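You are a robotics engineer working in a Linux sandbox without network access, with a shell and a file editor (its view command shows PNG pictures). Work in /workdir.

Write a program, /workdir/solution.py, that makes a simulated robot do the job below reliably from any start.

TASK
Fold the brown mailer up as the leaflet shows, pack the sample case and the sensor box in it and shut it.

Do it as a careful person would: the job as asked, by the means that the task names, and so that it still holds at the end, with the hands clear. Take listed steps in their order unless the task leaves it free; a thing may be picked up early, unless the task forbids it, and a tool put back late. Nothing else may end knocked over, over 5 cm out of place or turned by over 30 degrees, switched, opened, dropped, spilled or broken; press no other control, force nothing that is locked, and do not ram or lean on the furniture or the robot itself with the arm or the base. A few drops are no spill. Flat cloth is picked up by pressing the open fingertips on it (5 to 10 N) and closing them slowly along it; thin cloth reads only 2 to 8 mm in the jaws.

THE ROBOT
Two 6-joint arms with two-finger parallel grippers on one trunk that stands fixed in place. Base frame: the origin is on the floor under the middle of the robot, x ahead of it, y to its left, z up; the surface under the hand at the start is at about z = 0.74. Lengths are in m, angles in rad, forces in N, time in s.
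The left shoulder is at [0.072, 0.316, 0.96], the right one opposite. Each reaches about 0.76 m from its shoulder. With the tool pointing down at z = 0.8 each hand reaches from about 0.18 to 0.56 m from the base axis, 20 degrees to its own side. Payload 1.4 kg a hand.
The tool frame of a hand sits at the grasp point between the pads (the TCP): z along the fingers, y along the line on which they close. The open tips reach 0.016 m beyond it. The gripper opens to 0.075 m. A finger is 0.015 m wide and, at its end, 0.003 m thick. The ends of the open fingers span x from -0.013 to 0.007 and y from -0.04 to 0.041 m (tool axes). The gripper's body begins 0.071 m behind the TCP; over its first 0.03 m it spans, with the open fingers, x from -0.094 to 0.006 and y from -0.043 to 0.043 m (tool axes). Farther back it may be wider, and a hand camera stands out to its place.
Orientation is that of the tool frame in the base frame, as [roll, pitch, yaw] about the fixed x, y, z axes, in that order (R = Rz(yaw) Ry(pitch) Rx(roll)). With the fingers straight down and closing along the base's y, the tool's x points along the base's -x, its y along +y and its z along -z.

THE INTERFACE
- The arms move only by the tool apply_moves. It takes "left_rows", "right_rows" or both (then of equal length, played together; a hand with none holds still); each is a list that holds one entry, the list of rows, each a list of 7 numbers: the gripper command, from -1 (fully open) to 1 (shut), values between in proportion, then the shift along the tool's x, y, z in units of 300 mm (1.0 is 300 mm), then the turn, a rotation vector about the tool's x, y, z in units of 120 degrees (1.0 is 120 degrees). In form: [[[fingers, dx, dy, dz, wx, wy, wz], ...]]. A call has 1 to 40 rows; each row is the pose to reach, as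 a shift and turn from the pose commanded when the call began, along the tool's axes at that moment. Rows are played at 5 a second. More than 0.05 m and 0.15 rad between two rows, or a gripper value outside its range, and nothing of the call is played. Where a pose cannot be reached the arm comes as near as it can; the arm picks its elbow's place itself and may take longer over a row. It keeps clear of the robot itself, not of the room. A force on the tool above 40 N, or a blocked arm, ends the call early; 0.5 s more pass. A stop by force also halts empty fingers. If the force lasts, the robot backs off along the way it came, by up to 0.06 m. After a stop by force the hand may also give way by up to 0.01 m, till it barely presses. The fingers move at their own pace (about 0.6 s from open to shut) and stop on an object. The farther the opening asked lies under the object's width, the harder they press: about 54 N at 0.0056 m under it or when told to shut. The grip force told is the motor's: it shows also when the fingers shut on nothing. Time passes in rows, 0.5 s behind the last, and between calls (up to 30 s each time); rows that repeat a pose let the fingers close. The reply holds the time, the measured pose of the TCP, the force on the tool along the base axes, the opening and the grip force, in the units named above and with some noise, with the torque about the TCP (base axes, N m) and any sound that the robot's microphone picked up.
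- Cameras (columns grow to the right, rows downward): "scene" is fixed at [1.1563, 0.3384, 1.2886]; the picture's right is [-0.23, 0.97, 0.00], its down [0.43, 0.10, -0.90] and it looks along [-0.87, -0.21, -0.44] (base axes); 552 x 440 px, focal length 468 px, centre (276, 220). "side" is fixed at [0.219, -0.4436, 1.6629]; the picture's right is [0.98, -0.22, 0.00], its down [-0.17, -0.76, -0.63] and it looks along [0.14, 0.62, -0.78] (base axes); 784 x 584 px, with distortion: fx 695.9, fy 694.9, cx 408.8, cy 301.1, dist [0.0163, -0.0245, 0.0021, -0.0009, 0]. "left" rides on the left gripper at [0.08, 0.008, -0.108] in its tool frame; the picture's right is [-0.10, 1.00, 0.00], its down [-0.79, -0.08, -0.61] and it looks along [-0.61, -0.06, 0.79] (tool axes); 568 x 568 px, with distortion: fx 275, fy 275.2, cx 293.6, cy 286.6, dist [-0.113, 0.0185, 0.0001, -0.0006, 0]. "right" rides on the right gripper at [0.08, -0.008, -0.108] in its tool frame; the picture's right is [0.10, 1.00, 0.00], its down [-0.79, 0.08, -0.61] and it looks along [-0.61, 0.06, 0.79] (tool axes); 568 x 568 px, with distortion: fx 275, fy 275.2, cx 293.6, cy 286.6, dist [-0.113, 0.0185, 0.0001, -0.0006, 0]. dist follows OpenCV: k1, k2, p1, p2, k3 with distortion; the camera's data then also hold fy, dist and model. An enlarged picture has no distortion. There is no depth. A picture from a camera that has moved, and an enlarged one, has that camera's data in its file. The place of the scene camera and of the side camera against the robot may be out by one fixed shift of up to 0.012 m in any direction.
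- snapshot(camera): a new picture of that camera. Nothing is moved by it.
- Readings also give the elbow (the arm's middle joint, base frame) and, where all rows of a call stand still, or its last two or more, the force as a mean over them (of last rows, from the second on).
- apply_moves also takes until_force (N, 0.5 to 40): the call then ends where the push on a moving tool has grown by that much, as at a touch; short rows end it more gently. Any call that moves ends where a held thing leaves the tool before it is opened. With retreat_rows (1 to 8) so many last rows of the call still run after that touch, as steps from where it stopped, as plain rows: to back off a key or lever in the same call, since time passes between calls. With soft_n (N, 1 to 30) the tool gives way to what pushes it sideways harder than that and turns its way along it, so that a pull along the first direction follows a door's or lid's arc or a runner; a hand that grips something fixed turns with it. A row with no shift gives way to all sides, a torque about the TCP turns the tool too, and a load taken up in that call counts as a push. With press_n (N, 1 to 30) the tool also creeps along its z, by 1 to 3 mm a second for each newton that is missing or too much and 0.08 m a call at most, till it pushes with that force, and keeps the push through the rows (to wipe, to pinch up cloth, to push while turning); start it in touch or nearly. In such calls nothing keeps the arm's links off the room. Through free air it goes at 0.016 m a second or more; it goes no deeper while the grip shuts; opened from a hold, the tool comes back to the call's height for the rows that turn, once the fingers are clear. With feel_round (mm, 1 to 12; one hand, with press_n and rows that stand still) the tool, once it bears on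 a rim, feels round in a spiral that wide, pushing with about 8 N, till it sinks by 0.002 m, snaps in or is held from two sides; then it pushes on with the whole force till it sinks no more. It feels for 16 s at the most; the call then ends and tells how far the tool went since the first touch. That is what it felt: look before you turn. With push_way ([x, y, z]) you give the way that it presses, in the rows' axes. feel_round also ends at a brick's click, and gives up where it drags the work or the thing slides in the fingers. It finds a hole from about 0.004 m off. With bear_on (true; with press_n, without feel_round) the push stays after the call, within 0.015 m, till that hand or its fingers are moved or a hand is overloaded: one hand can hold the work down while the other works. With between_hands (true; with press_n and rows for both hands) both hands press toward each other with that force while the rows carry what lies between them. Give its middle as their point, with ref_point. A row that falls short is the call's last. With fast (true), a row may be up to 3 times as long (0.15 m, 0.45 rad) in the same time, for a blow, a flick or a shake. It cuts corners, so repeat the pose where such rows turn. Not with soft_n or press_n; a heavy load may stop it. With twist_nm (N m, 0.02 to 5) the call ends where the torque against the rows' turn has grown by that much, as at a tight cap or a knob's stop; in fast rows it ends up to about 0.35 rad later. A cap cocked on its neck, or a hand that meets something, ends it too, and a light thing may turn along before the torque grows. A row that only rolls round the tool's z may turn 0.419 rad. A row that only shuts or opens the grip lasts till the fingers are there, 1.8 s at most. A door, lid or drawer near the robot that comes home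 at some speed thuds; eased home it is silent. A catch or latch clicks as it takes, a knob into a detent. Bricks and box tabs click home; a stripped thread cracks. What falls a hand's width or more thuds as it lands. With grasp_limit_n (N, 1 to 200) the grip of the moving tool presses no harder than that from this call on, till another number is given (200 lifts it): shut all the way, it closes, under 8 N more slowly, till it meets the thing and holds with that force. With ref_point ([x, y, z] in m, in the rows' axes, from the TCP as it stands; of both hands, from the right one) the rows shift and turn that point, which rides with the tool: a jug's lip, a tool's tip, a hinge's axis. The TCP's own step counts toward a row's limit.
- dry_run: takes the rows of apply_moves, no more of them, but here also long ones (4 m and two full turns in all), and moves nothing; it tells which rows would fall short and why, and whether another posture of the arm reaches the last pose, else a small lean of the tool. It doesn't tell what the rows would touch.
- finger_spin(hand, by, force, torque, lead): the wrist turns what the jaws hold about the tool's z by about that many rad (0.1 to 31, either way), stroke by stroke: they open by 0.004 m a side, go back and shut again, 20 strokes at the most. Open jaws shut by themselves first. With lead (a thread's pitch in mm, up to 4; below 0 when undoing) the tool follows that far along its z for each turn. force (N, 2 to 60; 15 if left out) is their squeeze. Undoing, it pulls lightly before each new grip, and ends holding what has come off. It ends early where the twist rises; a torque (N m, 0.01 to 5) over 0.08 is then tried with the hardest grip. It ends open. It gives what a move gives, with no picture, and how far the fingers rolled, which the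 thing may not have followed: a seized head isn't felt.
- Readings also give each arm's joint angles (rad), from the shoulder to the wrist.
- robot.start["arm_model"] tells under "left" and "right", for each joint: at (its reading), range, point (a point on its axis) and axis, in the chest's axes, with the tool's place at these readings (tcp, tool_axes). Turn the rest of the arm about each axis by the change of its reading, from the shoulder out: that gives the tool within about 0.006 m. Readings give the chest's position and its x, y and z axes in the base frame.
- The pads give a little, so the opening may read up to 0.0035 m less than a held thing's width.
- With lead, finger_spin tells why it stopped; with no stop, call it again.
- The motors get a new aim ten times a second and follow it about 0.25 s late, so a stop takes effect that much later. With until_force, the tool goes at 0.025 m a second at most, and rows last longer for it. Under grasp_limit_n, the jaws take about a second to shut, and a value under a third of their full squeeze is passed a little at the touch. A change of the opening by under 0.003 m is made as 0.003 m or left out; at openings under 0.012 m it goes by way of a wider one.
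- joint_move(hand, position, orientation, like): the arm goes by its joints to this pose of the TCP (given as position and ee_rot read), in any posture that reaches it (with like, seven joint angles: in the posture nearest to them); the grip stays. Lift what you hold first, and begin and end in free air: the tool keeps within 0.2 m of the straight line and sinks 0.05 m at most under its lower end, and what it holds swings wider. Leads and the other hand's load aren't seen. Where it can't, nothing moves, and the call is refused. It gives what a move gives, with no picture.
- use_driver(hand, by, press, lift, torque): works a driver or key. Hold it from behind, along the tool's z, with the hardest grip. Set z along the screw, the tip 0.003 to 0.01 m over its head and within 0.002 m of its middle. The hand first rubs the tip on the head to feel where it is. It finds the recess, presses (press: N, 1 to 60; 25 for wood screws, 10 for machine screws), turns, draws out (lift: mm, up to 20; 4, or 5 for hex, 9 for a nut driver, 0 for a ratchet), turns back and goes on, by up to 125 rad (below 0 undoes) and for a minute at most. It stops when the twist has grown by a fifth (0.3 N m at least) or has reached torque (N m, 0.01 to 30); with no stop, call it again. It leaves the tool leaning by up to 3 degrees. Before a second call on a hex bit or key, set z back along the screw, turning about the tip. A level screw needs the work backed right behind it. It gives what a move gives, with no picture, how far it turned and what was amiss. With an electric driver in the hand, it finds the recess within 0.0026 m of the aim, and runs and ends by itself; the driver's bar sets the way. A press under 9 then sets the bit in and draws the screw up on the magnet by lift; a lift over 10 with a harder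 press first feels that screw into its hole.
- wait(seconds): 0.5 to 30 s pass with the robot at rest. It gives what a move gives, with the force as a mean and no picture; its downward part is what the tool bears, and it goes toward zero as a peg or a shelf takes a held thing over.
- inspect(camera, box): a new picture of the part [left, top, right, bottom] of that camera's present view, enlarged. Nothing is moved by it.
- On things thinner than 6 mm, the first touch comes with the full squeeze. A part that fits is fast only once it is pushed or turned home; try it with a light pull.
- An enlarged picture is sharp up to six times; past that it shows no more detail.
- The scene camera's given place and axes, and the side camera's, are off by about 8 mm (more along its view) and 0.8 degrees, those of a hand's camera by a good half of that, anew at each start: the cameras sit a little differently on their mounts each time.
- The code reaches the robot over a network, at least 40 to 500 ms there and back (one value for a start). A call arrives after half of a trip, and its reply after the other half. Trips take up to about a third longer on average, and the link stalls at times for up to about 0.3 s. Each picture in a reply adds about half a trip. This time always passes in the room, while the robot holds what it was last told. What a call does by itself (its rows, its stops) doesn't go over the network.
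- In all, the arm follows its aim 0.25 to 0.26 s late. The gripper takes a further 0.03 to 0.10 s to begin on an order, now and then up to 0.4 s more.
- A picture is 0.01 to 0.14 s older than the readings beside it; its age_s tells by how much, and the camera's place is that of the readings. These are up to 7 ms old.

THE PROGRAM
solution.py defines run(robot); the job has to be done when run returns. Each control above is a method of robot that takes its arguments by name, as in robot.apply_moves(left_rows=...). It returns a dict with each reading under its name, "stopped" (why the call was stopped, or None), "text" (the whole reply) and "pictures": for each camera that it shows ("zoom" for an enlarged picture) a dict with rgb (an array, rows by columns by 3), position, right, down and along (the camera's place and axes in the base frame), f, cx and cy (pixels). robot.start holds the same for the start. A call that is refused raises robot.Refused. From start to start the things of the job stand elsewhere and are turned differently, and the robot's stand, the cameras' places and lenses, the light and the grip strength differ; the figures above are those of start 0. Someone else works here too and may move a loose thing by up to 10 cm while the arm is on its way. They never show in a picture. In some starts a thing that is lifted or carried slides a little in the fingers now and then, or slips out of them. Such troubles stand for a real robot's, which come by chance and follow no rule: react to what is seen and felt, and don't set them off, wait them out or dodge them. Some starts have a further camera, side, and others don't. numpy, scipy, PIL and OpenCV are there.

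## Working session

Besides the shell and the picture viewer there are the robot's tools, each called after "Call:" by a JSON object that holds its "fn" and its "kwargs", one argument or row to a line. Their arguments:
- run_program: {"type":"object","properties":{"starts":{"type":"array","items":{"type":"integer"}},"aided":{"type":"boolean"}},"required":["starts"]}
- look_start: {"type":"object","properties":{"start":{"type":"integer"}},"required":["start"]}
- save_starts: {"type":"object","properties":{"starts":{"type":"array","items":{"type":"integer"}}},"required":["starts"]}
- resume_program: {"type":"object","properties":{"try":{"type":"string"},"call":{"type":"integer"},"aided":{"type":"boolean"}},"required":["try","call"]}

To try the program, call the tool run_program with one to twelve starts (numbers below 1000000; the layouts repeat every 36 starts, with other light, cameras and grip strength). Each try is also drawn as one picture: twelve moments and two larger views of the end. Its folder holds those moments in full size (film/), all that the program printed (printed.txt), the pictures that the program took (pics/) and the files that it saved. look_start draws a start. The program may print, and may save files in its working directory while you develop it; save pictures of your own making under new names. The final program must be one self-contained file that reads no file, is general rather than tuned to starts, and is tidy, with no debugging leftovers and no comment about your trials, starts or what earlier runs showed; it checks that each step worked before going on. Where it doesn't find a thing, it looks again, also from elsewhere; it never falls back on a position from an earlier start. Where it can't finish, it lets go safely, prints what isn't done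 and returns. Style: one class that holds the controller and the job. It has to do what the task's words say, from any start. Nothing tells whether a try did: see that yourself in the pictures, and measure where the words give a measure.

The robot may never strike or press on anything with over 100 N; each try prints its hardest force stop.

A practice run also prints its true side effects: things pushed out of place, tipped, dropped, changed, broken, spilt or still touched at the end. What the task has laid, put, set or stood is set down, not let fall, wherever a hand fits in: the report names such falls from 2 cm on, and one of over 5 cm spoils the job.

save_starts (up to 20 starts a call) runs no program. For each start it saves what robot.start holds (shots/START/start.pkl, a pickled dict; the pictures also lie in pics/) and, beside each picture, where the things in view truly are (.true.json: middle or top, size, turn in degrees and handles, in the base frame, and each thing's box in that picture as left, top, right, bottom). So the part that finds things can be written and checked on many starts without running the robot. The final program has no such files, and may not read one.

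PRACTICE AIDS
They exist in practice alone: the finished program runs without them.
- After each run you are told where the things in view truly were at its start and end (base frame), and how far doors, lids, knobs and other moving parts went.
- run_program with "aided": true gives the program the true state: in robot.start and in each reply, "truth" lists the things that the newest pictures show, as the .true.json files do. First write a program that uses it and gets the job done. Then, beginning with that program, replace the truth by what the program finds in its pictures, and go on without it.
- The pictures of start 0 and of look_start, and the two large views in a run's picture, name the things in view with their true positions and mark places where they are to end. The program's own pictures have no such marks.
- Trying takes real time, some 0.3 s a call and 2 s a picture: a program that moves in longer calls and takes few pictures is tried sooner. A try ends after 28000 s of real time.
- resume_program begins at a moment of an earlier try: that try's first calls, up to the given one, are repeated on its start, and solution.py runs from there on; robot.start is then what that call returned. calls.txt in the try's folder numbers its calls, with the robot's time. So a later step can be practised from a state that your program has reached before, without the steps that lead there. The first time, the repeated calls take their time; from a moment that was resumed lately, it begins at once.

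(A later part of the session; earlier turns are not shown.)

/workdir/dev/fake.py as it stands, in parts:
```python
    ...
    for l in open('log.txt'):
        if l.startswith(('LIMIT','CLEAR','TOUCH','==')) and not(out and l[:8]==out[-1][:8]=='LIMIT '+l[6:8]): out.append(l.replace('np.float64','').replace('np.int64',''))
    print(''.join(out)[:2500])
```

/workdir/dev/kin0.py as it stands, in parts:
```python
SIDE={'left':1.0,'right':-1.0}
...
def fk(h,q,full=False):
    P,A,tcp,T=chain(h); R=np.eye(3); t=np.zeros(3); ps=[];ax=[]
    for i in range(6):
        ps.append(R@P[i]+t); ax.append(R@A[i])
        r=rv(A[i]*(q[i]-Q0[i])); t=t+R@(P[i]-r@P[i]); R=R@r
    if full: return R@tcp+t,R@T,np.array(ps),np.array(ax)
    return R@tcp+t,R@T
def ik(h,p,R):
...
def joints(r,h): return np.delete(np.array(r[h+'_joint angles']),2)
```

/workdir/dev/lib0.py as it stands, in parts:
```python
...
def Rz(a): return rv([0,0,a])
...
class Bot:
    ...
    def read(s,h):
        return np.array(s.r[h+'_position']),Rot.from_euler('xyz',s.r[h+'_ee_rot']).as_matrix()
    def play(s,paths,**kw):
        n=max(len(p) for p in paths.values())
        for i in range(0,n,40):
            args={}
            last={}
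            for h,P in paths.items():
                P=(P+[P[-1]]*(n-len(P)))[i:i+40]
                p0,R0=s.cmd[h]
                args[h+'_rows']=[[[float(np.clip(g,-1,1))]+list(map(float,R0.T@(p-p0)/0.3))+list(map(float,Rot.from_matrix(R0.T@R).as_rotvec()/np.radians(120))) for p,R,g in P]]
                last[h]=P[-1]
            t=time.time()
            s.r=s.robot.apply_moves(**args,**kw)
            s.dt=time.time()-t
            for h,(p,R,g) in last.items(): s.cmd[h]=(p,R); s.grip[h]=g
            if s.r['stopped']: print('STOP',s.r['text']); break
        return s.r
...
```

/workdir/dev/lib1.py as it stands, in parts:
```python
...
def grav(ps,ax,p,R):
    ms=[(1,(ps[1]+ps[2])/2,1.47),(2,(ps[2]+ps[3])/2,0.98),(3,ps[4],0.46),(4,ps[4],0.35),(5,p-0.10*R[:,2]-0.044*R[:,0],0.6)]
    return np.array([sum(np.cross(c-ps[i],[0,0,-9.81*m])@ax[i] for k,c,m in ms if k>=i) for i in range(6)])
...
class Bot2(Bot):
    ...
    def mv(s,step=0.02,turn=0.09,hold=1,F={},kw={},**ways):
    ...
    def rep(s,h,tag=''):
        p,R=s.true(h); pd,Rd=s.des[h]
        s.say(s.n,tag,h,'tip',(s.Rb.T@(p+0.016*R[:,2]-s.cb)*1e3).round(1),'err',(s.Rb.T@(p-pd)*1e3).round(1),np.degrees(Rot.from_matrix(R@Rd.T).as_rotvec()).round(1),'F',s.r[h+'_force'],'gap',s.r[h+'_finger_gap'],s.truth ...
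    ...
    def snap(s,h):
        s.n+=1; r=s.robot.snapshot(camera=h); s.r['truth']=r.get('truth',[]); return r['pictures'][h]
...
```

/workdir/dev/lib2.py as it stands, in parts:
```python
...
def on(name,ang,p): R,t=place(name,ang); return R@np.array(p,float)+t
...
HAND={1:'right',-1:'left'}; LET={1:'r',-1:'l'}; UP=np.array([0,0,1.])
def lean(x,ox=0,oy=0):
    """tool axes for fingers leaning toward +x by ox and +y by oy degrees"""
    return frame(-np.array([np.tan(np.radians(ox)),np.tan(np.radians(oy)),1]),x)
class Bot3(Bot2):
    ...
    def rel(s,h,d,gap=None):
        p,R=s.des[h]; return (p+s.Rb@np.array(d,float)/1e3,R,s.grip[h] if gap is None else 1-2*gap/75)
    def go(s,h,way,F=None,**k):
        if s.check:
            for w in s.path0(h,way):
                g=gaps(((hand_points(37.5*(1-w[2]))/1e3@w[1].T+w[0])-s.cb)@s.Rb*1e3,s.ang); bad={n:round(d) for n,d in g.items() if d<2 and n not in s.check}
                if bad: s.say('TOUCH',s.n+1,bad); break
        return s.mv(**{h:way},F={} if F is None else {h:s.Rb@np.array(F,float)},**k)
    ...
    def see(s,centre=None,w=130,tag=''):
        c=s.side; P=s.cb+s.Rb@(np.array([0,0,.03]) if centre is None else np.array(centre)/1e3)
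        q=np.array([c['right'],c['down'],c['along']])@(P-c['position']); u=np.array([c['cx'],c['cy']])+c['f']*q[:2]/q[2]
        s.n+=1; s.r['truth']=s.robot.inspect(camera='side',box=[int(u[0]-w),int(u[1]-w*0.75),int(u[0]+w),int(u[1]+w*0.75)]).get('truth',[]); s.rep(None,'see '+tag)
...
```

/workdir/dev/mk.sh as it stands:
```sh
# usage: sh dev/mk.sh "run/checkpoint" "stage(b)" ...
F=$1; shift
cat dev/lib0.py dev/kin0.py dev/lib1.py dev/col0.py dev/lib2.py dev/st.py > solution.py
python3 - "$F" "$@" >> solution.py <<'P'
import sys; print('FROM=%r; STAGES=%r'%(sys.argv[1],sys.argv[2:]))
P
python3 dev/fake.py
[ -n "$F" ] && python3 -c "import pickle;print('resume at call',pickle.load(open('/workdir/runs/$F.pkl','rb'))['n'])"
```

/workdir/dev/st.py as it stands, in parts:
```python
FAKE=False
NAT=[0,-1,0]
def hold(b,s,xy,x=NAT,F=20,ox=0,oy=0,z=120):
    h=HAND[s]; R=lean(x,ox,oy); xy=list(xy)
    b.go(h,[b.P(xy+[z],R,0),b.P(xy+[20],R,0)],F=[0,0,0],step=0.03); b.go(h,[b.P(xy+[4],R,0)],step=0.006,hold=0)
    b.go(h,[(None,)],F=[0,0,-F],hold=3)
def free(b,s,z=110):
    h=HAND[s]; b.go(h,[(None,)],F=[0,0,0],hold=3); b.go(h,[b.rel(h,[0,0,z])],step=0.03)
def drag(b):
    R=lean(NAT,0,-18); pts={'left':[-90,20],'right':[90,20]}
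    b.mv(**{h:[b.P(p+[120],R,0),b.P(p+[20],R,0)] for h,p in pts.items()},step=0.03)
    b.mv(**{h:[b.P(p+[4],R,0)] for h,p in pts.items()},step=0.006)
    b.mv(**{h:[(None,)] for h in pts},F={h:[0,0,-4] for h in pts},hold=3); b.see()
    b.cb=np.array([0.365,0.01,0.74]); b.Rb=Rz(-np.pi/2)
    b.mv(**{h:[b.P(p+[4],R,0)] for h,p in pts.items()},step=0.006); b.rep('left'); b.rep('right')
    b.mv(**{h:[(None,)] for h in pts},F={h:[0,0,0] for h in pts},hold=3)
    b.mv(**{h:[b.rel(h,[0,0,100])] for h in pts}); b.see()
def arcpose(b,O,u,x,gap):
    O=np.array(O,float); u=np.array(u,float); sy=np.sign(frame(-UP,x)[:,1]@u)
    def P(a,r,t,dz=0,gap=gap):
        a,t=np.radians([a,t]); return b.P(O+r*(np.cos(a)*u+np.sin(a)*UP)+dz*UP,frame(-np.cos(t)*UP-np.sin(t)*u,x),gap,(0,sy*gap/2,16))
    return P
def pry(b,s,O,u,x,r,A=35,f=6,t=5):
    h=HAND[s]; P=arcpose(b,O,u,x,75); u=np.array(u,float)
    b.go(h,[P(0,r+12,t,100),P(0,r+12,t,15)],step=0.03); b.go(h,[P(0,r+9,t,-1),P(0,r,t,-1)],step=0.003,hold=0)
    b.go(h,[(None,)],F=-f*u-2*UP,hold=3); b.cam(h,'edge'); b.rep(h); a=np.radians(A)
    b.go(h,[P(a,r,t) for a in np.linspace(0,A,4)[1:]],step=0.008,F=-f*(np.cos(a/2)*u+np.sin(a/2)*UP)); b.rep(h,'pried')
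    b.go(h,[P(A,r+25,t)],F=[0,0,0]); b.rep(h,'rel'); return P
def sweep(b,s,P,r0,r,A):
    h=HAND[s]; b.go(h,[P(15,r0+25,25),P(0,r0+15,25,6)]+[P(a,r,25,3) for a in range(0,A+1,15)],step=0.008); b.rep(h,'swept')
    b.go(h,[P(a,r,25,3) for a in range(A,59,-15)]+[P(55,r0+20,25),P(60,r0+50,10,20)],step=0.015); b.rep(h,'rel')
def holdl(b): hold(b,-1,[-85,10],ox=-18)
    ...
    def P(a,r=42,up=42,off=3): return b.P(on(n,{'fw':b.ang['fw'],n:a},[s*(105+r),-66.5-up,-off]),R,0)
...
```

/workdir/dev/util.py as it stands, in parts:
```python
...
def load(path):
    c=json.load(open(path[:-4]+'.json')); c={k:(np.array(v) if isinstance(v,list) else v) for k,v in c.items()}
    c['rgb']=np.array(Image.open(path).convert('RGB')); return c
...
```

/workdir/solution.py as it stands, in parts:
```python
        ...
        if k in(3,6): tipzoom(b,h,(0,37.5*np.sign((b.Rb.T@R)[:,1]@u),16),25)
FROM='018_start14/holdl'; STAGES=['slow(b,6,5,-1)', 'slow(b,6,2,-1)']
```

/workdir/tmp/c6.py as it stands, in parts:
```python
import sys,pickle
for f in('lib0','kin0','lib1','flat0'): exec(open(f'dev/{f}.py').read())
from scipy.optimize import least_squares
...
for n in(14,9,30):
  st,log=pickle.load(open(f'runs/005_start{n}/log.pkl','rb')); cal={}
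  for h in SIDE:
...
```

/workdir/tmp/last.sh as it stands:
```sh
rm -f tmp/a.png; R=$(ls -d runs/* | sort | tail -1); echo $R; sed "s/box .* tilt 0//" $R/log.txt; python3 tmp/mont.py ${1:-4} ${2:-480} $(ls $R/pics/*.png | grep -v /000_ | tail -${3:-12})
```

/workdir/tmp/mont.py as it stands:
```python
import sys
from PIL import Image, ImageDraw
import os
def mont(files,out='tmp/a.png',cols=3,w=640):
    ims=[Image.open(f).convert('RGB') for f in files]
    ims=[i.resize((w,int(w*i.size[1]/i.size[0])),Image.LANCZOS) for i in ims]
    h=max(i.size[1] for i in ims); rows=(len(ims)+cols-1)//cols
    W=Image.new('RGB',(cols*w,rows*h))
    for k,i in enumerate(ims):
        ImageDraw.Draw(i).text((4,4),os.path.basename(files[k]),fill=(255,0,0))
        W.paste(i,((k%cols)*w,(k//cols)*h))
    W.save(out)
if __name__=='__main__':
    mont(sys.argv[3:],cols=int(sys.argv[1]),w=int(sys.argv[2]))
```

Call:
{"fn": "resume_program", "kwargs": {
  "try": "018_start14",
  "call": 11,
  "aided": true
}}

```text
start 14: the program ran to its end; ended at 51 s after 29 calls; force stops 0; side effects: mailer is still touched; picture: runs/019_start14/film.png
truly, at the start (base frame, m): brown mailer middle [0.366, 0.078, 0.741], turned -94.0 degrees; sample case middle [0.484, 0.337, 0.749], turned -36.0 degrees; brown mailer inside top [0.37, 0.078, 0.743], turned -94.0 degrees; sensor box middle [0.458, -0.275, 0.75], turned -55.0 degrees; brown mailer right wall top middle [0.352, -0.098, 0.741], turned to 0.0 degrees (shut 90.0, open 0.0); brown mailer right outer wall middle [0.355, -0.062, 0.741], turned to 0.0 degrees (shut 90.0, open 0.0); brown mailer right inner wall middle [0.349, -0.133, 0.741], turned to 0.0 degrees (shut 90.0, open 0.0); brown mailer right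 front ear middle [0.258, -0.049, 0.741], turned to -0.0 degrees (shut 90.0, open 0.0); brown mailer right back ear middle [0.453, -0.063, 0.741], turned to 0.0 degrees (shut 90.0, open 0.0); brown mailer front wall middle [0.267, 0.086, 0.741], turned to 0.0 degrees (shut 90.0, open 0.0); brown mailer back wall middle [0.465, 0.071, 0.741], turned to -0.0 degrees (shut 90.0, open 0.0); brown mailer right lid wing middle [0.554, -0.058, 0.741], turned to 0.0 degrees (shut 90.0, open 0.0); brown mailer left inner wall middle [0.382, 0.29, 0.741], turned to 0.0 degrees (shut 90.0, open 0.0); brown mailer lid middle [0.562, 0.063, 0.741], turned to -0.0 degrees (shut 90.0, open 0.0); brown mailer left front ear middle [0.278, 0.22, 0.741], turned to -0.0 degrees (shut 90.0, open 0.0); brown mailer left wall top middle [0.379, 0.255, 0.741], turned to 0.0 degrees (shut 90.0, open 0.0)
truly, at the end (base frame, m): brown mailer middle [0.369, 0.035, 0.741], turned -91.0 degrees; sample case middle [0.484, 0.337, 0.749], turned -36.0 degrees; brown mailer inside top [0.373, 0.035, 0.743], turned -91.0 degrees; sensor box middle [0.458, -0.275, 0.75], turned -55.0 degrees; brown mailer left outer wall middle [0.373, 0.176, 0.742], turned to 0.0 degrees (shut 90.0, open 0.0); brown mailer front wall middle [0.271, 0.038, 0.742], turned to 0.9 degrees (shut 90.0, open 0.0); brown mailer left wall top middle [0.374, 0.212, 0.742], turned to -0.0 degrees (shut 90.0, open 0.0); brown mailer left back ear middle [0.471, 0.168, 0.742], turned to 0.0 degrees (shut 90.0, open 0.0); brown mailer right front ear middle [0.268, -0.097, 0.742], turned to 0.0 degrees (shut 90.0, open 0.0); brown mailer left front ear middle [0.275, 0.173, 0.742], turned to 0.0 degrees (shut 90.0, open 0.0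); brown mailer left inner wall middle [0.375, 0.247, 0.742], turned to -0.0 degrees (shut 90.0, open 0.0); brown mailer right outer wall middle [0.366, -0.106, 0.742], turned to 0.0 degrees (shut 90.0, open 0.0); brown mailer back wall middle [0.468, 0.033, 0.741], turned to 0.0 degrees (shut 90.0, open 0.0); brown mailer right wall top middle [0.365, -0.141, 0.742], turned to 0.0 degrees (shut 90.0, open 0.0); brown mailer right inner wall middle [0.364, -0.177, 0.742], turned to -0.0 degrees (shut 90.0, open 0.0); brown mailer left lid wing middle [0.57, 0.152, 0.742], turned to 0.0 degrees (shut 90.0, open 0.0)
truly, parts that move: brown mailer right wall top turns from 90 (shut) to 0 (open) degrees: 0 at the start, 0 to 0 on the way, 0 at the end; brown mailer right outer wall turns from 90 (shut) to 0 (open) degrees: 0 at the start, 0 to 0 on the way, 0 at the end; brown mailer right inner wall turns from 90 (shut) to 0 (open) degrees: 0 at the start, 0 to 0 on the way, -0 at the end; brown mailer right front ear turns from 90 (shut) to 0 (open) degrees: -0 at the start, -0 to -0 on the way, 0 at the end; brown mailer right back ear turns from 90 (shut) to 0 (open) degrees: 0 at the start, 0 to 0 on the way, 0 at the end; brown mailer front wall turns from 90 (shut) to 0 (open) degrees: 0 at the start, 0 to 3.2 on the way, 0.9 at the end; brown mailer back wall turns from 90 (shut) to 0 (open) degrees: -0 at the start, -0 to -0 on the way, 0 at the end; brown mailer right lid wing turns from 90 (shut) to 0 (open) degrees: 0 at the start, 0 to 0 on the way, 0 at the end
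```

```bash
cd /workdir; sh tmp/last.sh 4 350 8
```

```text
runs/019_start14
== slow(b,6,5,-1)
0 [  42.1 -134.8   -2.2] 0.0 [-10.3, -5.0, 1.9] [-0.3  1.3  0. ]
1 [  42.3 -134.9   -2.6] 0.0 [-8.8, -3.2, -1.3] [-0.4  1.3  0. ]
2 [  41.9 -134.3   -1.6] 0.0 [-8.0, -2.4, -5.7] [-0.4  1.2  0. ]
3 [  41.7 -134.5   -1.6] 0.0 [-9.4, -2.2, -6.9] [-0.3  1.3  0.1]
4 [  42.2 -134.8   -1.5] 0.0 [-7.2, -0.1, -6.8] [-0.4  1.3  0.1]
5 [  41.3 -134.3   -0.8] 0.0 [-7.8, 0.7, -7.6] [-0.3  1.2  0.1]
6 [  41.8 -133.8   -0.8] 0.0 [-6.9, 0.5, -8.3] [-0.3  1.3 -0.1]
7 [  41.9 -133.7   -0.8] 0.0 [-6.8, 2.2, -8.2] [-0.3  1.3  0.1]
8 [  42.3 -134.    -0.7] 0.0 [-6.9, 0.7, -9.3] [-0.4  1.3  0.1]
CHECKPOINT slow65-1 26
== slow(b,6,2,-1)
0 [  40.9 -128.5    1.2] 0.0 [-9.5, -6.9, 4.8] [-0.2  0.3  0. ]
1 [  41.3 -128.3    0.8] 0.1 [-6.5, -1.0, 0.8] [-0.2  0.3 -0. ]
2 [  41.  -128.1    1.2] 0.1 [-4.7, 0.1, -3.5] [-0.2  0.4 -0. ]
3 [  40.9 -128.     1.5] 0.2 [-4.7, 1.1, -4.2] [-0.2  0.3  0. ]
4 [  40.3 -128.3    1.6] 0.3 [-4.7, 0.3, -4.2] [-0.3  0.4  0. ]
5 [  40.3 -128.4    4.8] 3.2 [-0.6, 6.4, -4.7] [-0.1  0.3  0. ]
6 [  38.  -127.     5.6] 1.0 [1.4, 6.7, -4.4] [-0.  -0.1  0. ]
7 [  34.1 -103.4   10.2] 0.9 [4.0, 7.3, -3.8] [ 1.5 -4.7 -0.2]
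CHECKPOINT slow62-1 40
```

View /workdir/tmp/a.png

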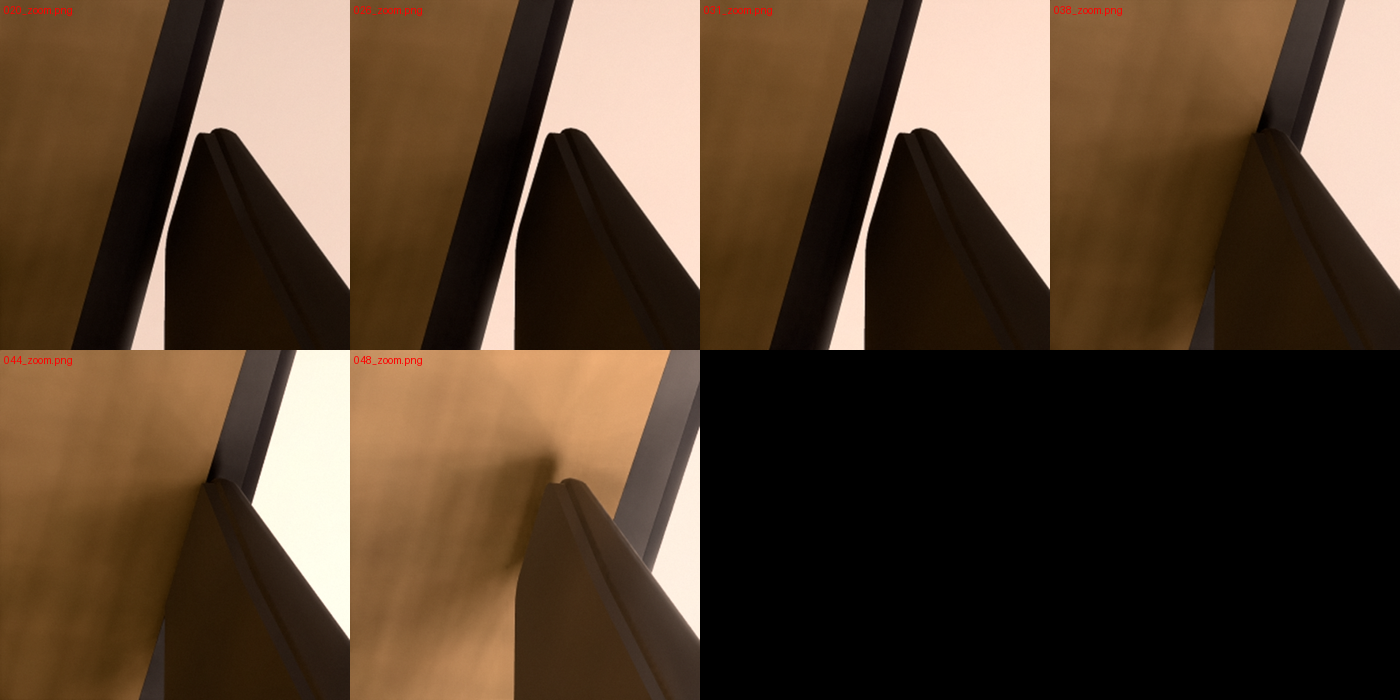

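```bash
cd /workdir; python3 - <<'E'
s=open('dev/st.py').read()
a=s.index('def drag(b)'); e=s.index('def arcpose')
s=s[:a]+'''def drag(b,X=0.39,Y=0.0):
    R=lean(NAT,0,-18); pts={'left':[-90,0],'right':[90,0]}
    b.mv(**{h:[b.P(p+[120],R,0),b.P(p+[20],R,0)] for h,p in pts.items()},step=0.03)
    b.mv(**{h:[b.P(p+[4],R,0)] for h,p in pts.items()},step=0.006)
    b.mv(**{h:[(None,)] for h in pts},F={h:[0,0,-3] for h in pts},hold=3); b.see()
    for i in range(3):
        D=Rz(-np.pi/2)@b.Rb.T; c=np.array([X,Y,0.74])
        b.mv(**{h:[(c+D@(b.des[h][0]-b.cb),D@b.des[h][1])] for h in pts},step=0.008); b.rep('left'); b.rep('right')
        if FAKE: b.cb=c; b.Rb=Rz(-np.pi/2)
    b.mv(**{h:[b.rel(h,[0,0,100])] for h in pts},F={h:[0,0,0] for h in pts}); b.see()
'''+s[e:]
s+='''def trial(b,f,t,A,k,x=30,n=3):
    h='right'; u=np.array([0,-1.,0]); r=63.5; P=arcpose(b,[x,-66.5,0],u,[1,0,0],75)
    b.go(h,[P(0,r+12,t,40),P(0,r+12,t,15)],F=[0,0,0],step=0.03); b.go(h,[P(0,r+9,t,-1),P(0,r,t,-1)],step=0.003,hold=0)
    b.go(h,[(None,)],F=-f*u-2*UP,hold=3); b.snap(h); b.rep(h,str(b.r['right_force'])); a=np.radians(A)
    b.go(h,[P(a,r,t-k*a) for a in np.linspace(0,A,n+1)[1:]],step=0.02,turn=0.14,F=-f*(np.cos(a/2)*u+np.sin(a/2)*UP),hold=0); b.rep(h,f'{b.r["right_force"]} pried {b.ang.get("fw")}')
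    b.go(h,[P(A,r+25,t-k*A)],F=[0,0,0]); b.rep(h,f'rel {b.ang.get("fw")}')
    assert b.ang.get('fw',0)<4
'''
open('dev/st.py','w').write(s)
E
sh dev/mk.sh "" "drag(b)" "hold(b,-1,[-15,45],[-1,-0.3,0],25,-10)" "trial(b,7,6,12,0)" "trial(b,7,6,30,0.5)" "trial(b,7,18,30,0)" "trial(b,11,6,30,0.5)"  2>&1 | tail -20
```

```text
CLEARANCE 17 ((-0.023861892754529275), (10), (17))
CLEARANCE 18 ((-0.004100811105879121), (10), (17))
== trial(b,7,6,30,0.5)
CLEARANCE 19 ((-0.017070301300570967), (9), (17))
CLEARANCE 20 ((0.0013905235685897563), (11), (17))
CLEARANCE 21 ((-0.012594685191214545), (11), (17))
CLEARANCE 23 ((-0.04754064089523903), (12), (17))
CLEARANCE 24 ((-0.04856457396011157), (11), (17))
== trial(b,7,18,30,0)
CLEARANCE 25 ((-0.030115113595529746), (10), (17))
CLEARANCE 27 ((0.0070565762149532585), (29), (59))
CLEARANCE 29 ((-0.008116439745303086), (10), (19))
CLEARANCE 30 ((0.006191381782099749), (8), (19))
== trial(b,11,6,30,0.5)
CLEARANCE 31 ((-0.007593451692138119), (10), (17))
CLEARANCE 32 ((0.001390559722106395), (11), (17))
CLEARANCE 33 ((-0.021636687447993), (11), (17))
CLEARANCE 35 ((-0.04475103106074069), (12), (17))
CLEARANCE 36 ((-0.047449298335728265), (11), (17))
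```

```bash
cd /workdir; sed -i 's/def trial(b,f,t,A,k,x=30,n=3)/def trial(b,f,t,A,k,x=80,n=3)/' dev/st.py; sh dev/mk.sh "" "drag(b)" "hold(b,-1,[-45,20],NAT,28,-20)" "trial(b,7,6,12,0)" "trial(b,7,6,30,0.5)" "trial(b,7,18,30,0)" "trial(b,11,6,30,0.5)"  2>&1 | tail -20
```

```text
== drag(b)
== hold(b,-1,[-45,20],NAT,28,-20)
== trial(b,7,6,12,0)
== trial(b,7,6,30,0.5)
== trial(b,7,18,30,0)
== trial(b,11,6,30,0.5)
```

Call:
{"fn": "run_program", "kwargs": {
  "starts": [14],
  "aided": true
}}

```text
start 14: the program ran to its end; ended at 59 s after 36 calls; force stops 0; side effects: mailer is still touched; picture: runs/020_start14/film.png
truly, at the start (base frame, m): brown mailer middle [0.366, 0.078, 0.741], turned -94.0 degrees; sample case middle [0.484, 0.337, 0.749], turned -36.0 degrees; brown mailer inside top [0.37, 0.078, 0.743], turned -94.0 degrees; sensor box middle [0.458, -0.275, 0.75], turned -55.0 degrees; brown mailer right wall top middle [0.352, -0.098, 0.741], turned to 0.0 degrees (shut 90.0, open 0.0); brown mailer right outer wall middle [0.355, -0.062, 0.741], turned to 0.0 degrees (shut 90.0, open 0.0); brown mailer right inner wall middle [0.349, -0.133, 0.741], turned to 0.0 degrees (shut 90.0, open 0.0); brown mailer right front ear middle [0.258, -0.049, 0.741], turned to -0.0 degrees (shut 90.0, open 0.0); brown mailer right back ear middle [0.453, -0.063, 0.741], turned to 0.0 degrees (shut 90.0, open 0.0); brown mailer front wall middle [0.267, 0.086, 0.741], turned to 0.0 degrees (shut 90.0, open 0.0); brown mailer back wall middle [0.465, 0.071, 0.741], turned to -0.0 degrees (shut 90.0, open 0.0); brown mailer right lid wing middle [0.554, -0.058, 0.741], turned to 0.0 degrees (shut 90.0, open 0.0); brown mailer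 left inner wall middle [0.382, 0.29, 0.741], turned to 0.0 degrees (shut 90.0, open 0.0); brown mailer lid middle [0.562, 0.063, 0.741], turned to -0.0 degrees (shut 90.0, open 0.0); brown mailer left front ear middle [0.278, 0.22, 0.741], turned to -0.0 degrees (shut 90.0, open 0.0); brown mailer left wall top middle [0.379, 0.255, 0.741], turned to 0.0 degrees (shut 90.0, open 0.0)
truly, at the end (base frame, m): brown mailer middle [0.4, 0.001, 0.741], turned -86.0 degrees; sample case middle [0.484, 0.337, 0.749], turned -36.0 degrees; brown mailer inside top [0.404, 0.001, 0.743], turned -86.0 degrees; sensor box middle [0.468, -0.295, 0.75], turned -62.0 degrees; brown mailer right front ear middle [0.311, -0.14, 0.742], turned to 0.0 degrees (shut 90.0, open 0.0); brown mailer left outer wall middle [0.391, 0.142, 0.742], turned to 0.0 degrees (shut 90.0, open 0.0); brown mailer front wall middle [0.301, -0.005, 0.742], turned to 0.5 degrees (shut 90.0, open 0.0); brown mailer back wall middle [0.499, 0.007, 0.742], turned to 0.0 degrees (shut 90.0, open 0.0); brown mailer left back ear middle [0.489, 0.142, 0.742], turned to 0.1 degrees (shut 90.0, open 0.0); brown mailer right outer wall middle [0.409, -0.14, 0.742], turned to 0.1 degrees (shut 90.0, open 0.0); brown mailer left wall top middle [0.389, 0.178, 0.742], turned to -0.0 degrees (shut 90.0, open 0.0); brown mailer right wall top middle [0.411, -0.175, 0.742], turned to 0.1 degrees (shut 90.0, open 0.0); brown mailer left front ear middle [0.294, 0.13, 0.742], turned to 0.0 degrees (shut 90.0, open 0.0); brown mailer left inner wall middle [0.386, 0.213, 0.742], turned to -0.0 degrees (shut 90.0, open 0.0); brown mailer right inner wall middle [0.413, -0.211, 0.742], turned to 0.1 degrees (shut 90.0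, open 0.0); brown mailer lid middle [0.596, 0.014, 0.742], turned to -0.0 degrees (shut 90.0, open 0.0)
truly, parts that move: brown mailer right wall top turns from 90 (shut) to 0 (open) degrees: 0 at the start, 0 to 0.1 on the way, 0.1 at the end; brown mailer right outer wall turns from 90 (shut) to 0 (open) degrees: 0 at the start, 0 to 0.1 on the way, 0.1 at the end; brown mailer right inner wall turns from 90 (shut) to 0 (open) degrees: 0 at the start, 0 to 0.1 on the way, 0.1 at the end; brown mailer right front ear turns from 90 (shut) to 0 (open) degrees: -0 at the start, -0 to -0 on the way, 0 at the end; brown mailer right back ear turns from 90 (shut) to 0 (open) degrees: 0 at the start, 0 to 0.1 on the way, 0.1 at the end; brown mailer front wall turns from 90 (shut) to 0 (open) degrees: 0 at the start, 0 to 6 on the way, 0.5 at the end; brown mailer back wall turns from 90 (shut) to 0 (open) degrees: -0 at the start, -0 to -0 on the way, 0 at the end; brown mailer right lid wing turns from 90 (shut) to 0 (open) degrees: 0 at the start, 0 to 0 on the way, 0 at the end
```

```bash
cd /workdir; sh tmp/last.sh 4 400 8
```

```text
runs/020_start14
== drag(b)
4 see   box [366.  78.] -94.0 
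5  l err [-22  -6   1] gap 0 box [384.  33.] -92.0 
5  r err [-8 -4  1] gap 0 box [384.  33.] -92.0 
6  l err [-21  -3   1] gap 0 box [391.   7.] -91.0 
6  r err [-8 -4  0] gap 0 box [391.   7.] -91.0 
7  l err [-21  -1   1] gap 0 box [392.   2.] -90.0 
7  r err [-9 -2  1] gap 0 box [392.   2.] -90.0 
9 see   box [392.   1.] -90.0 
CHECKPOINT drag 9
== hold(b,-1,[-45,20],NAT,28,-20)
CHECKPOINT hold-1-4520NAT28-20 12
== trial(b,7,6,12,0)
16 [-8.0, -4.7, 5.5] r err [2 2 1] gap 75 box [392.   1.] -90.0 
17 [-6.8, -1.4, -6.5] pried -0.0 r err [ 3  0 -7] gap 75 box [392.   1.] -90.0 fw=6
18 rel 6.0 r err [ 1  6 -1] gap 75 box [392.   1.] -90.0 fw=0
CHECKPOINT trial76120 18
== trial(b,7,6,30,0.5)
22 [-9.0, -2.8, 3.4] r err [3 1 0] gap 75 box [392.   1.] -90.0 
23 [-4.8, -4.0, 1.2] pried 0.2 r err [-17  51   5] gap 75 box [394.   1.] -89.0 
24 rel 0.6 r err [ 1 -2 -1] gap 75 box [394.   1.] -89.0 
CHECKPOINT trial763005 24
== trial(b,7,18,30,0)
28 [-9.6, -5.1, 6.6] r err [1 1 1] gap 75 box [394.   1.] -89.0 
29 [-0.1, 1.4, -2.0] pried 0.5 r err [-14  26  10] gap 75 box [394.   1.] -89.0 
30 rel -0.0 r err [2 4 1] gap 75 box [394.   1.] -89.0 
CHECKPOINT trial718300 30
== trial(b,11,6,30,0.5)
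34 [-12.5, -5.1, 3.8] r err [0 3 1] gap 75 box [394.   1.] -89.0 
35 [-5.1, -4.3, 2.2] pried 0.0 r err [-17  74   6] gap 75 box [400.   1.] -86.0 
36 rel 0.5 r err [-1 23  0] gap 75 box [400.   1.] -86.0 
CHECKPOINT trial1163005 36
```

```bash
cd /workdir; cat > tmp/kp.py <<'E'
import sys,pickle,glob
for f in('lib0','kin0','lib1'): exec(open(f'dev/{f}.py').read())
def row(h,cmd,r):
    q=joints(r,h); p,R,ps,ax=fk(h,q,True); J=np.c_[np.cross(ax,p-ps),ax]; return ik(h,*cmd)-q, -J@np.r_[r[h+'_force'],r[h+'_moment']], grav(ps,ax,p,R)
for n in(14,9,30):
  st,log=pickle.load(open(f'runs/005_start{n}/log.pkl','rb'))
  for h in SIDE:
    D=np.array([row(h,l[2],l[3]) for l in log if l[0]=='c' and l[1]==h])
    print(n,h,[ (round(np.polyfit(D[:,0,j],D[:,1,j],1)[0],1),round(np.corrcoef(D[:,0,j],D[:,1,j])[0,1],2)) for j in range(6)].__repr__().replace('np.float64',''),np.degrees(np.median(abs(D[:,0]),0)).round(2))
for f in('020_start14/hold-1-4520NAT28-20','018_start14/holdl','020_start14/trial1163005'):
    s=pickle.load(open(f'runs/{f}.pkl','rb')); d,t,g=row('left',s['cmd']['left'],s['r']); print(np.degrees(d).round(2),t.round(2),(t/d).round(1),s['r']['left_force'],s['r']['left_moment'])
E
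python3 tmp/kp.py
```

```text
14 left [((-10.2), (-0.12)), ((-39.6), (-0.91)), ((137.0), (0.89)), ((-87.7), (-0.56)), ((12.6), (0.81)), ((3.8), (0.16))] [0.38 1.14 0.84 0.55 0.76 0.73]
14 right [((-2.3), (-0.02)), ((-30.0), (-0.71)), ((143.6), (0.9)), ((-84.4), (-0.52)), ((2.4), (0.22)), ((7.0), (0.29))] [0.2  1.27 0.69 0.61 0.71 0.71]
9 left [((1.1), (0.01)), ((-44.4), (-0.92)), ((150.6), (0.92)), ((-79.0), (-0.52)), ((6.1), (0.43)), ((10.2), (0.41))] [0.27 1.04 0.67 0.57 0.75 0.73]
9 right [((36.4), (0.32)), ((-30.8), (-0.77)), ((141.2), (0.92)), ((-79.1), (-0.57)), ((8.7), (0.5)), ((-6.7), (-0.34))] [0.2  1.4  0.9  0.85 0.71 0.78]
30 left [((10.2), (0.13)), ((-30.6), (-0.95)), ((131.5), (0.94)), ((-61.2), (-0.6)), ((7.2), (0.47)), ((9.1), (0.35))] [0.34 1.16 0.8  0.71 0.75 0.62]
30 right [((32.7), (0.25)), ((-26.9), (-0.79)), ((138.0), (0.9)), ((-96.5), (-0.59)), ((5.5), (0.39)), ((-5.0), (-0.2))] [0.31 1.62 0.77 0.62 0.77 0.73]
[ 0.32  8.54  4.79  0.06  9.74 -1.88] [ 0.52 11.67  6.38  0.41  1.63 -0.43] [ 92.7  78.3  76.2 420.6   9.6  13.2] [2.1, -0.1, 28.2] [0.08, 0.03, 0.02]
[ 0.15  5.79  2.9  -2.21  5.58 -1.29] [ 0.47  8.33  4.72  0.05  1.12 -0.27] [181.8  82.4  93.4  -1.3  11.5  12. ] [2.3, 0.3, 23.7] [0.09, 0.05, -0.03]
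[ 0.61  8.54  4.68  0.86  9.57 -2.23] [ 0.73 11.83  6.13  0.22  1.75 -0.4 ] [69.1 79.4 75.1 14.5 10.5 10.4] [1.2, 1.2, 29.0] [-0.1, 0.07, 0.01]
```

```bash
cd /workdir; cat >> dev/st.py <<'E'
def ear(b,s,t):
    P=pry(b,s,[105*s,92*t,0],[s,0,0],NAT,62); sweep(b,s,P,62,48,135)
    if FAKE: b.ang[LET[s]+('be' if t>0 else 'fe')]=60
def crank(b,s,t,A=90,keep=False):
    h=HAND[s]; w='bw' if t>0 else 'fw'; n=LET[s]+w[0]+'e'; a0=b.ang.get(w,0)
    def P(a,gap,up=0): return b.P(on(n,{w:a,n:90},[s*158,t*92,1.5])+[0,0,up],lean(NAT,0,-(10+25*a/90 if t>0 else 10)),gap,(0,0,4))
    b.go(h,[P(a0,75,60),P(a0,75)],step=0.02); b.go(h,[P(a0,0)],hold=4,kw=dict(grasp_limit_n=6)); b.rep(h,'pinch')
    for a in range(30,A+1,30):
        b.go(h,[P(v,0) for v in(a-20,a-10,a)],step=0.005); b.rep(h,f'{a} {b.r[h+"_force"]}')
    b.see(w=170)
    if FAKE: b.ang[w]=45
    if keep: return
    b.go(h,[P(v,0) for v in(80,70,60)],step=0.008); b.go(h,[P(60,60)],hold=3,kw=dict(grasp_limit_n=200)); b.go(h,[P(60,60,70)]); b.see(w=170)
def shift(b,s,xy,*a,**k): free(b,s,40); hold(b,s,xy,*a,z=40,**k)
E
sed -i 's/b.cam(h,.edge.); b.rep(h);/b.snap(h);/; s/P(55,r0+20,25),P(60,r0+50,10,20)/P(50,r0+15,25),P(55,r0+35,15,10)/' dev/st.py
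sh dev/mk.sh 020_start14/drag "hold(b,-1,[-70,-30],NAT,20,-18,-12)" "ear(b,1,-1)" "ear(b,1,1)" "crank(b,1,1)" "crank(b,1,-1)" 2>&1 | tail -20
```

```text
== hold(b,-1,[-70,-30],NAT,20,-18,-12)
== ear(b,1,-1)
== ear(b,1,1)
== crank(b,1,1)
== crank(b,1,-1)

resume at call 9
```

Call:
{"fn": "resume_program", "kwargs": {
  "try": "020_start14",
  "call": 9,
  "aided": true
}}

```text
start 14: the program ran to its end; ended at 111 s after 39 calls; force stops 0; side effects: mailer is still touched; picture: runs/021_start14/film.png
truly, at the start (base frame, m): brown mailer middle [0.366, 0.078, 0.741], turned -94.0 degrees; sample case middle [0.484, 0.337, 0.749], turned -36.0 degrees; brown mailer inside top [0.37, 0.078, 0.743], turned -94.0 degrees; sensor box middle [0.458, -0.275, 0.75], turned -55.0 degrees; brown mailer right wall top middle [0.352, -0.098, 0.741], turned to 0.0 degrees (shut 90.0, open 0.0); brown mailer right outer wall middle [0.355, -0.062, 0.741], turned to 0.0 degrees (shut 90.0, open 0.0); brown mailer right inner wall middle [0.349, -0.133, 0.741], turned to 0.0 degrees (shut 90.0, open 0.0); brown mailer right front ear middle [0.258, -0.049, 0.741], turned to -0.0 degrees (shut 90.0, open 0.0); brown mailer right back ear middle [0.453, -0.063, 0.741], turned to 0.0 degrees (shut 90.0, open 0.0); brown mailer front wall middle [0.267, 0.086, 0.741], turned to 0.0 degrees (shut 90.0, open 0.0); brown mailer back wall middle [0.465, 0.071, 0.741], turned to -0.0 degrees (shut 90.0, open 0.0); brown mailer right lid wing middle [0.554, -0.058, 0.741], turned to 0.0 degrees (shut 90.0, open 0.0); brown mailer left inner wall middle [0.382, 0.29, 0.741], turned to 0.0 degrees (shut 90.0, open 0.0); brown mailer lid middle [0.562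, 0.063, 0.741], turned to -0.0 degrees (shut 90.0, open 0.0); brown mailer left front ear middle [0.278, 0.22, 0.741], turned to -0.0 degrees (shut 90.0, open 0.0); brown mailer left wall top middle [0.379, 0.255, 0.741], turned to 0.0 degrees (shut 90.0, open 0.0)
truly, at the end (base frame, m): brown mailer middle [0.366, -0.011, 0.741], turned -104.0 degrees; sample case middle [0.484, 0.337, 0.749], turned -36.0 degrees; brown mailer inside top [0.369, -0.012, 0.743], turned -104.0 degrees; sensor box middle [0.466, -0.292, 0.75], turned -59.0 degrees; brown mailer left outer wall middle [0.399, 0.126, 0.742], turned to 0.5 degrees (shut 90.0, open 0.0); brown mailer left front ear middle [0.303, 0.143, 0.742], turned to 0.4 degrees (shut 90.0, open 0.0); brown mailer front wall middle [0.27, 0.012, 0.742], turned to 0.1 degrees (shut 90.0, open 0.0); brown mailer left wall top middle [0.408, 0.16, 0.742], turned to -0.0 degrees (shut 90.0, open 0.0); brown mailer right front ear middle [0.243, -0.101, 0.769], turned to 67.8 degrees (shut 90.0, open 0.0); brown mailer left inner wall middle [0.416, 0.195, 0.742], turned to -0.0 degrees (shut 90.0, open 0.0); brown mailer right outer wall middle [0.332, -0.148, 0.742], turned to 0.0 degrees (shut 90.0, open 0.0); brown mailer left back ear middle [0.493, 0.096, 0.743], turned to 0.5 degrees (shut 90.0, open 0.0); brown mailer right wall top middle [0.323, -0.183, 0.742], turned to 0.1 degrees (shut 90.0, open 0.0); brown mailer back wall middle [0.462, -0.035, 0.743], turned to 2.3 degrees (shut 90.0, open 0.0); brown mailer right inner wall middle [0.315, -0.217, 0.742], turned to 0.1 degrees (shut 90.0, open 0.0); brown mailer right back ear middle [0.431, -0.148, 0.77], turned to 66.3 degrees (shut 90.0, open 0.0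)
truly, parts that move: brown mailer right wall top turns from 90 (shut) to 0 (open) degrees: 0 at the start, 0 to 0.1 on the way, 0.1 at the end; brown mailer right outer wall turns from 90 (shut) to 0 (open) degrees: 0 at the start, 0 to 0 on the way, 0 at the end; brown mailer right inner wall turns from 90 (shut) to 0 (open) degrees: 0 at the start, 0 to 0.1 on the way, 0.1 at the end; brown mailer right front ear turns from 90 (shut) to 0 (open) degrees: -0 at the start, -0 to 132 on the way, 67.8 at the end; brown mailer right back ear turns from 90 (shut) to 0 (open) degrees: 0 at the start, 0 to 129.6 on the way, 66.3 at the end; brown mailer front wall turns from 90 (shut) to 0 (open) degrees: 0 at the start, 0 to 10.1 on the way, 0.1 at the end; brown mailer back wall turns from 90 (shut) to 0 (open) degrees: -0 at the start, -0 to 16 on the way, 2.3 at the end; brown mailer right lid wing turns from 90 (shut) to 0 (open) degrees: 0 at the start, 0 to 0 on the way, 0 at the end
STOP clock: 104.3
left_position: [0.3471, 0.0639, 0.7621]
left_ee_rot: [-2.791, 0.188, -3.079]
left_force: [0.1, 2.4, 4.5]
left_moment: [0.02, 0.04, -0.01]
left_finger_gap: 0.0
left_finger_force: 40.2
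left_joint angles: [0.539, 0.548, 0.0, 2.129, 0.112, 1.386, 0.602]
left_elbow: [0.1949, 0.2188, 1.1849]
right_position: [0.3091, -0.0998, 0.7771]
right_ee_rot: [3.093, 0.129, 2.889]
right_force: [0.5, -1.1, 0.1]
right_moment: [0.02, 0.03, -0.01]
right_finger_gap: 0.0
right_finger_force: 41.7
right_joint angles: [0.607, 0.459, 0.0, 2.122, 0.438, 1.637, 0.853]
right_elbow: [0.1719, -0.2219, 1.1971]
right joints allow a turn about the tool's z of: [1.222, -3.142]
chest position: [-0.0, 0.0001, 0.96]
chest axes: [[1.0, 0.0, 0.0001], [0.0, 1.0, 0.0], [-0.0001, 0.0, 1.0]]
stopped in row 11 (right hand): the held thing left the tool; the commanded pose is now the measured one
```

```bash
cd /workdir; sh tmp/last.sh 2 600 4
```

```text
runs/021_start14
== hold(b,-1,[-70,-30],NAT,20,-18,-12)
CHECKPOINT hold-1-70-30NAT20-18-12 12
== ear(b,1,-1)
17 pried r err [-1 -3 -1] gap 75 box [392.   1.] -90.0 rfe=33
18 rel r err [-2 -2  1] gap 75 box [392.   1.] -90.0 rfe=11
19 swept r err [ 3 -3 -1] gap 75 box [392.   1.] -90.0 rfe=132
20 rel r err [-1  1  2] gap 75 box [392.   1.] -90.0 rfe=68
CHECKPOINT ear1-1 20
== ear(b,1,1)
25 pried r err [ 3 -2 -9] gap 75 box [392.   1.] -90.0 rbe=24
26 rel r err [ 2  0 -4] gap 75 box [392.   1.] -90.0 rbe=6
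27 swept r err [ 5 -1  0] gap 75 box [392.   1.] -90.0 rbe=130
28 rel r err [-3 -2 -2] gap 75 box [392.   1.] -90.0 rbe=66
CHECKPOINT ear11 28
== crank(b,1,1)
30 pinch r err [-1 -2 -3] gap 3 box [392.   1.] -90.0 rbe=90
31 30 [9.5, 2.3, -5.0] r err [ 4  9 -6] gap 3 box [386.  -1.] -93.0 bw=10
32 60 [9.6, 1.1, -2.7] r err [ 9 19  4] gap 4 box [374.  -6.] -99.0 bw=16
33 90 [5.3, -4.9, 7.6] r err [ 5 36 21] gap 4 box [362.  -9.] -105.0 bw=13
34 see   box [362.  -9.] -105.0 
38 see   box [343. -11.] -114.0 rbe=66 bw=3
CHECKPOINT crank11 38
== crank(b,1,-1)
40 pinch r err [-2 -2 -4] gap 3 box [343. -11.] -114.0 rfe=90
41 30 [-6.6, -3.2, -2.6] r err [  1 -13  -6] gap 3 box [351. -11.] -111.0 fw=5
42 60 [-11.1, -1.9, 8.1] r err [  2 -29   4] gap 3 box [362. -11.] -106.0 fw=10
   > stopped in row 11 (right hand): the held thing left the tool; the commanded pose is now the measured one
43 90 [0.5, -1.1, 0.1] r err [-2 -8  5] gap 0 box [366. -11.] -104.0 rfe=68 fw=0
44 see   box [366. -11.] -104.0 
48 see   box [366. -11.] -104.0 
CHECKPOINT crank1-1 48
```

View /workdir/tmp/a.png

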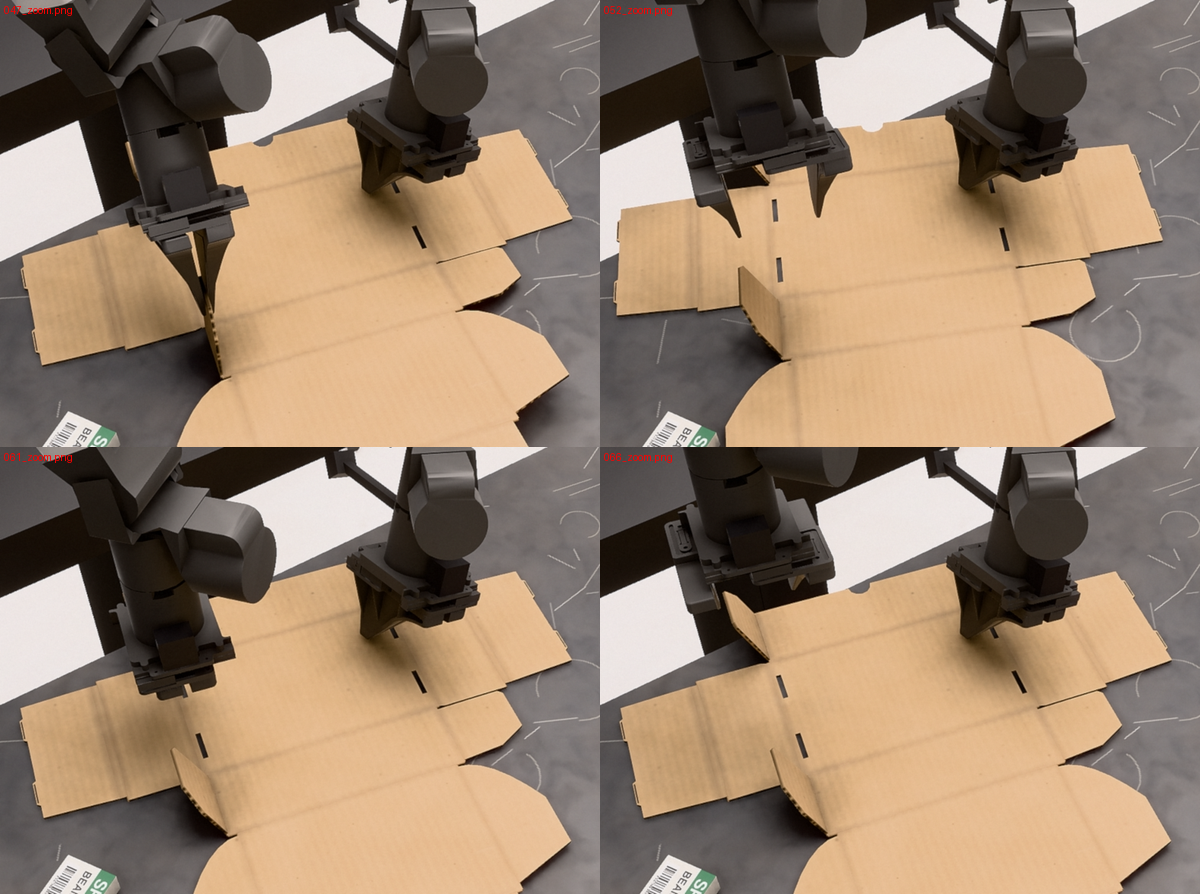

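```bash
cd /workdir; cat >> dev/st.py <<'E'
def crank(b,s,t,A=90,keep=False,l0=0,l1=-42,lim=3,g=0):
    h=HAND[s]; w='bw' if t>0 else 'fw'; n=LET[s]+w[0]+'e'; a0=b.ang.get(w,0)
    def P(a,gap,up=0): return b.P(on(n,{w:a,n:90},[s*160,t*103,1.5])+[0,0,up],lean(NAT,0,l0+(l1-l0)*a/90),gap,(0,0,12))
    b.go(h,[P(a0,75,40),P(a0,75)],step=0.02); b.go(h,[P(a0,14)],hold=3); b.go(h,[P(a0,g)],hold=6,kw=dict(grasp_limit_n=lim)); b.rep(h,f'pinch {b.r[h+"_finger_force"]} {b.r[h+"_finger_gap"]}')
    for a in range(15,A+1,15):
        b.go(h,[P(v,g) for v in(a-10,a-5,a)],step=0.005); b.rep(h,f'{a} {b.r[h+"_force"]} {b.r[h+"_moment"]} {b.r[h+"_finger_force"]}')
    b.see(w=170)
    if FAKE: b.ang[w]=45
    if keep: return
    b.go(h,[P(v,g) for v in(80,70,60)],step=0.008); b.go(h,[P(60,60)],hold=3,kw=dict(grasp_limit_n=200)); b.go(h,[P(60,60,30)]); b.see(w=170)
E
python3 - <<'E'
s=open('dev/lib0.py').read().replace("print('STOP',s.r['text']); break","s.cmd.update({h:s.read(h) for h in paths}); break"); open('dev/lib0.py','w').write(s)
E
sh dev/mk.sh 021_start14/ear11 "crank(b,1,1,l0=-5)" "crank(b,1,-1,l0=-35,l1=20)" 2>&1 | tail -20
```

```text
== crank(b,1,1,l0=-5)
== crank(b,1,-1,l0=-35,l1=20)

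resume at call 28
```

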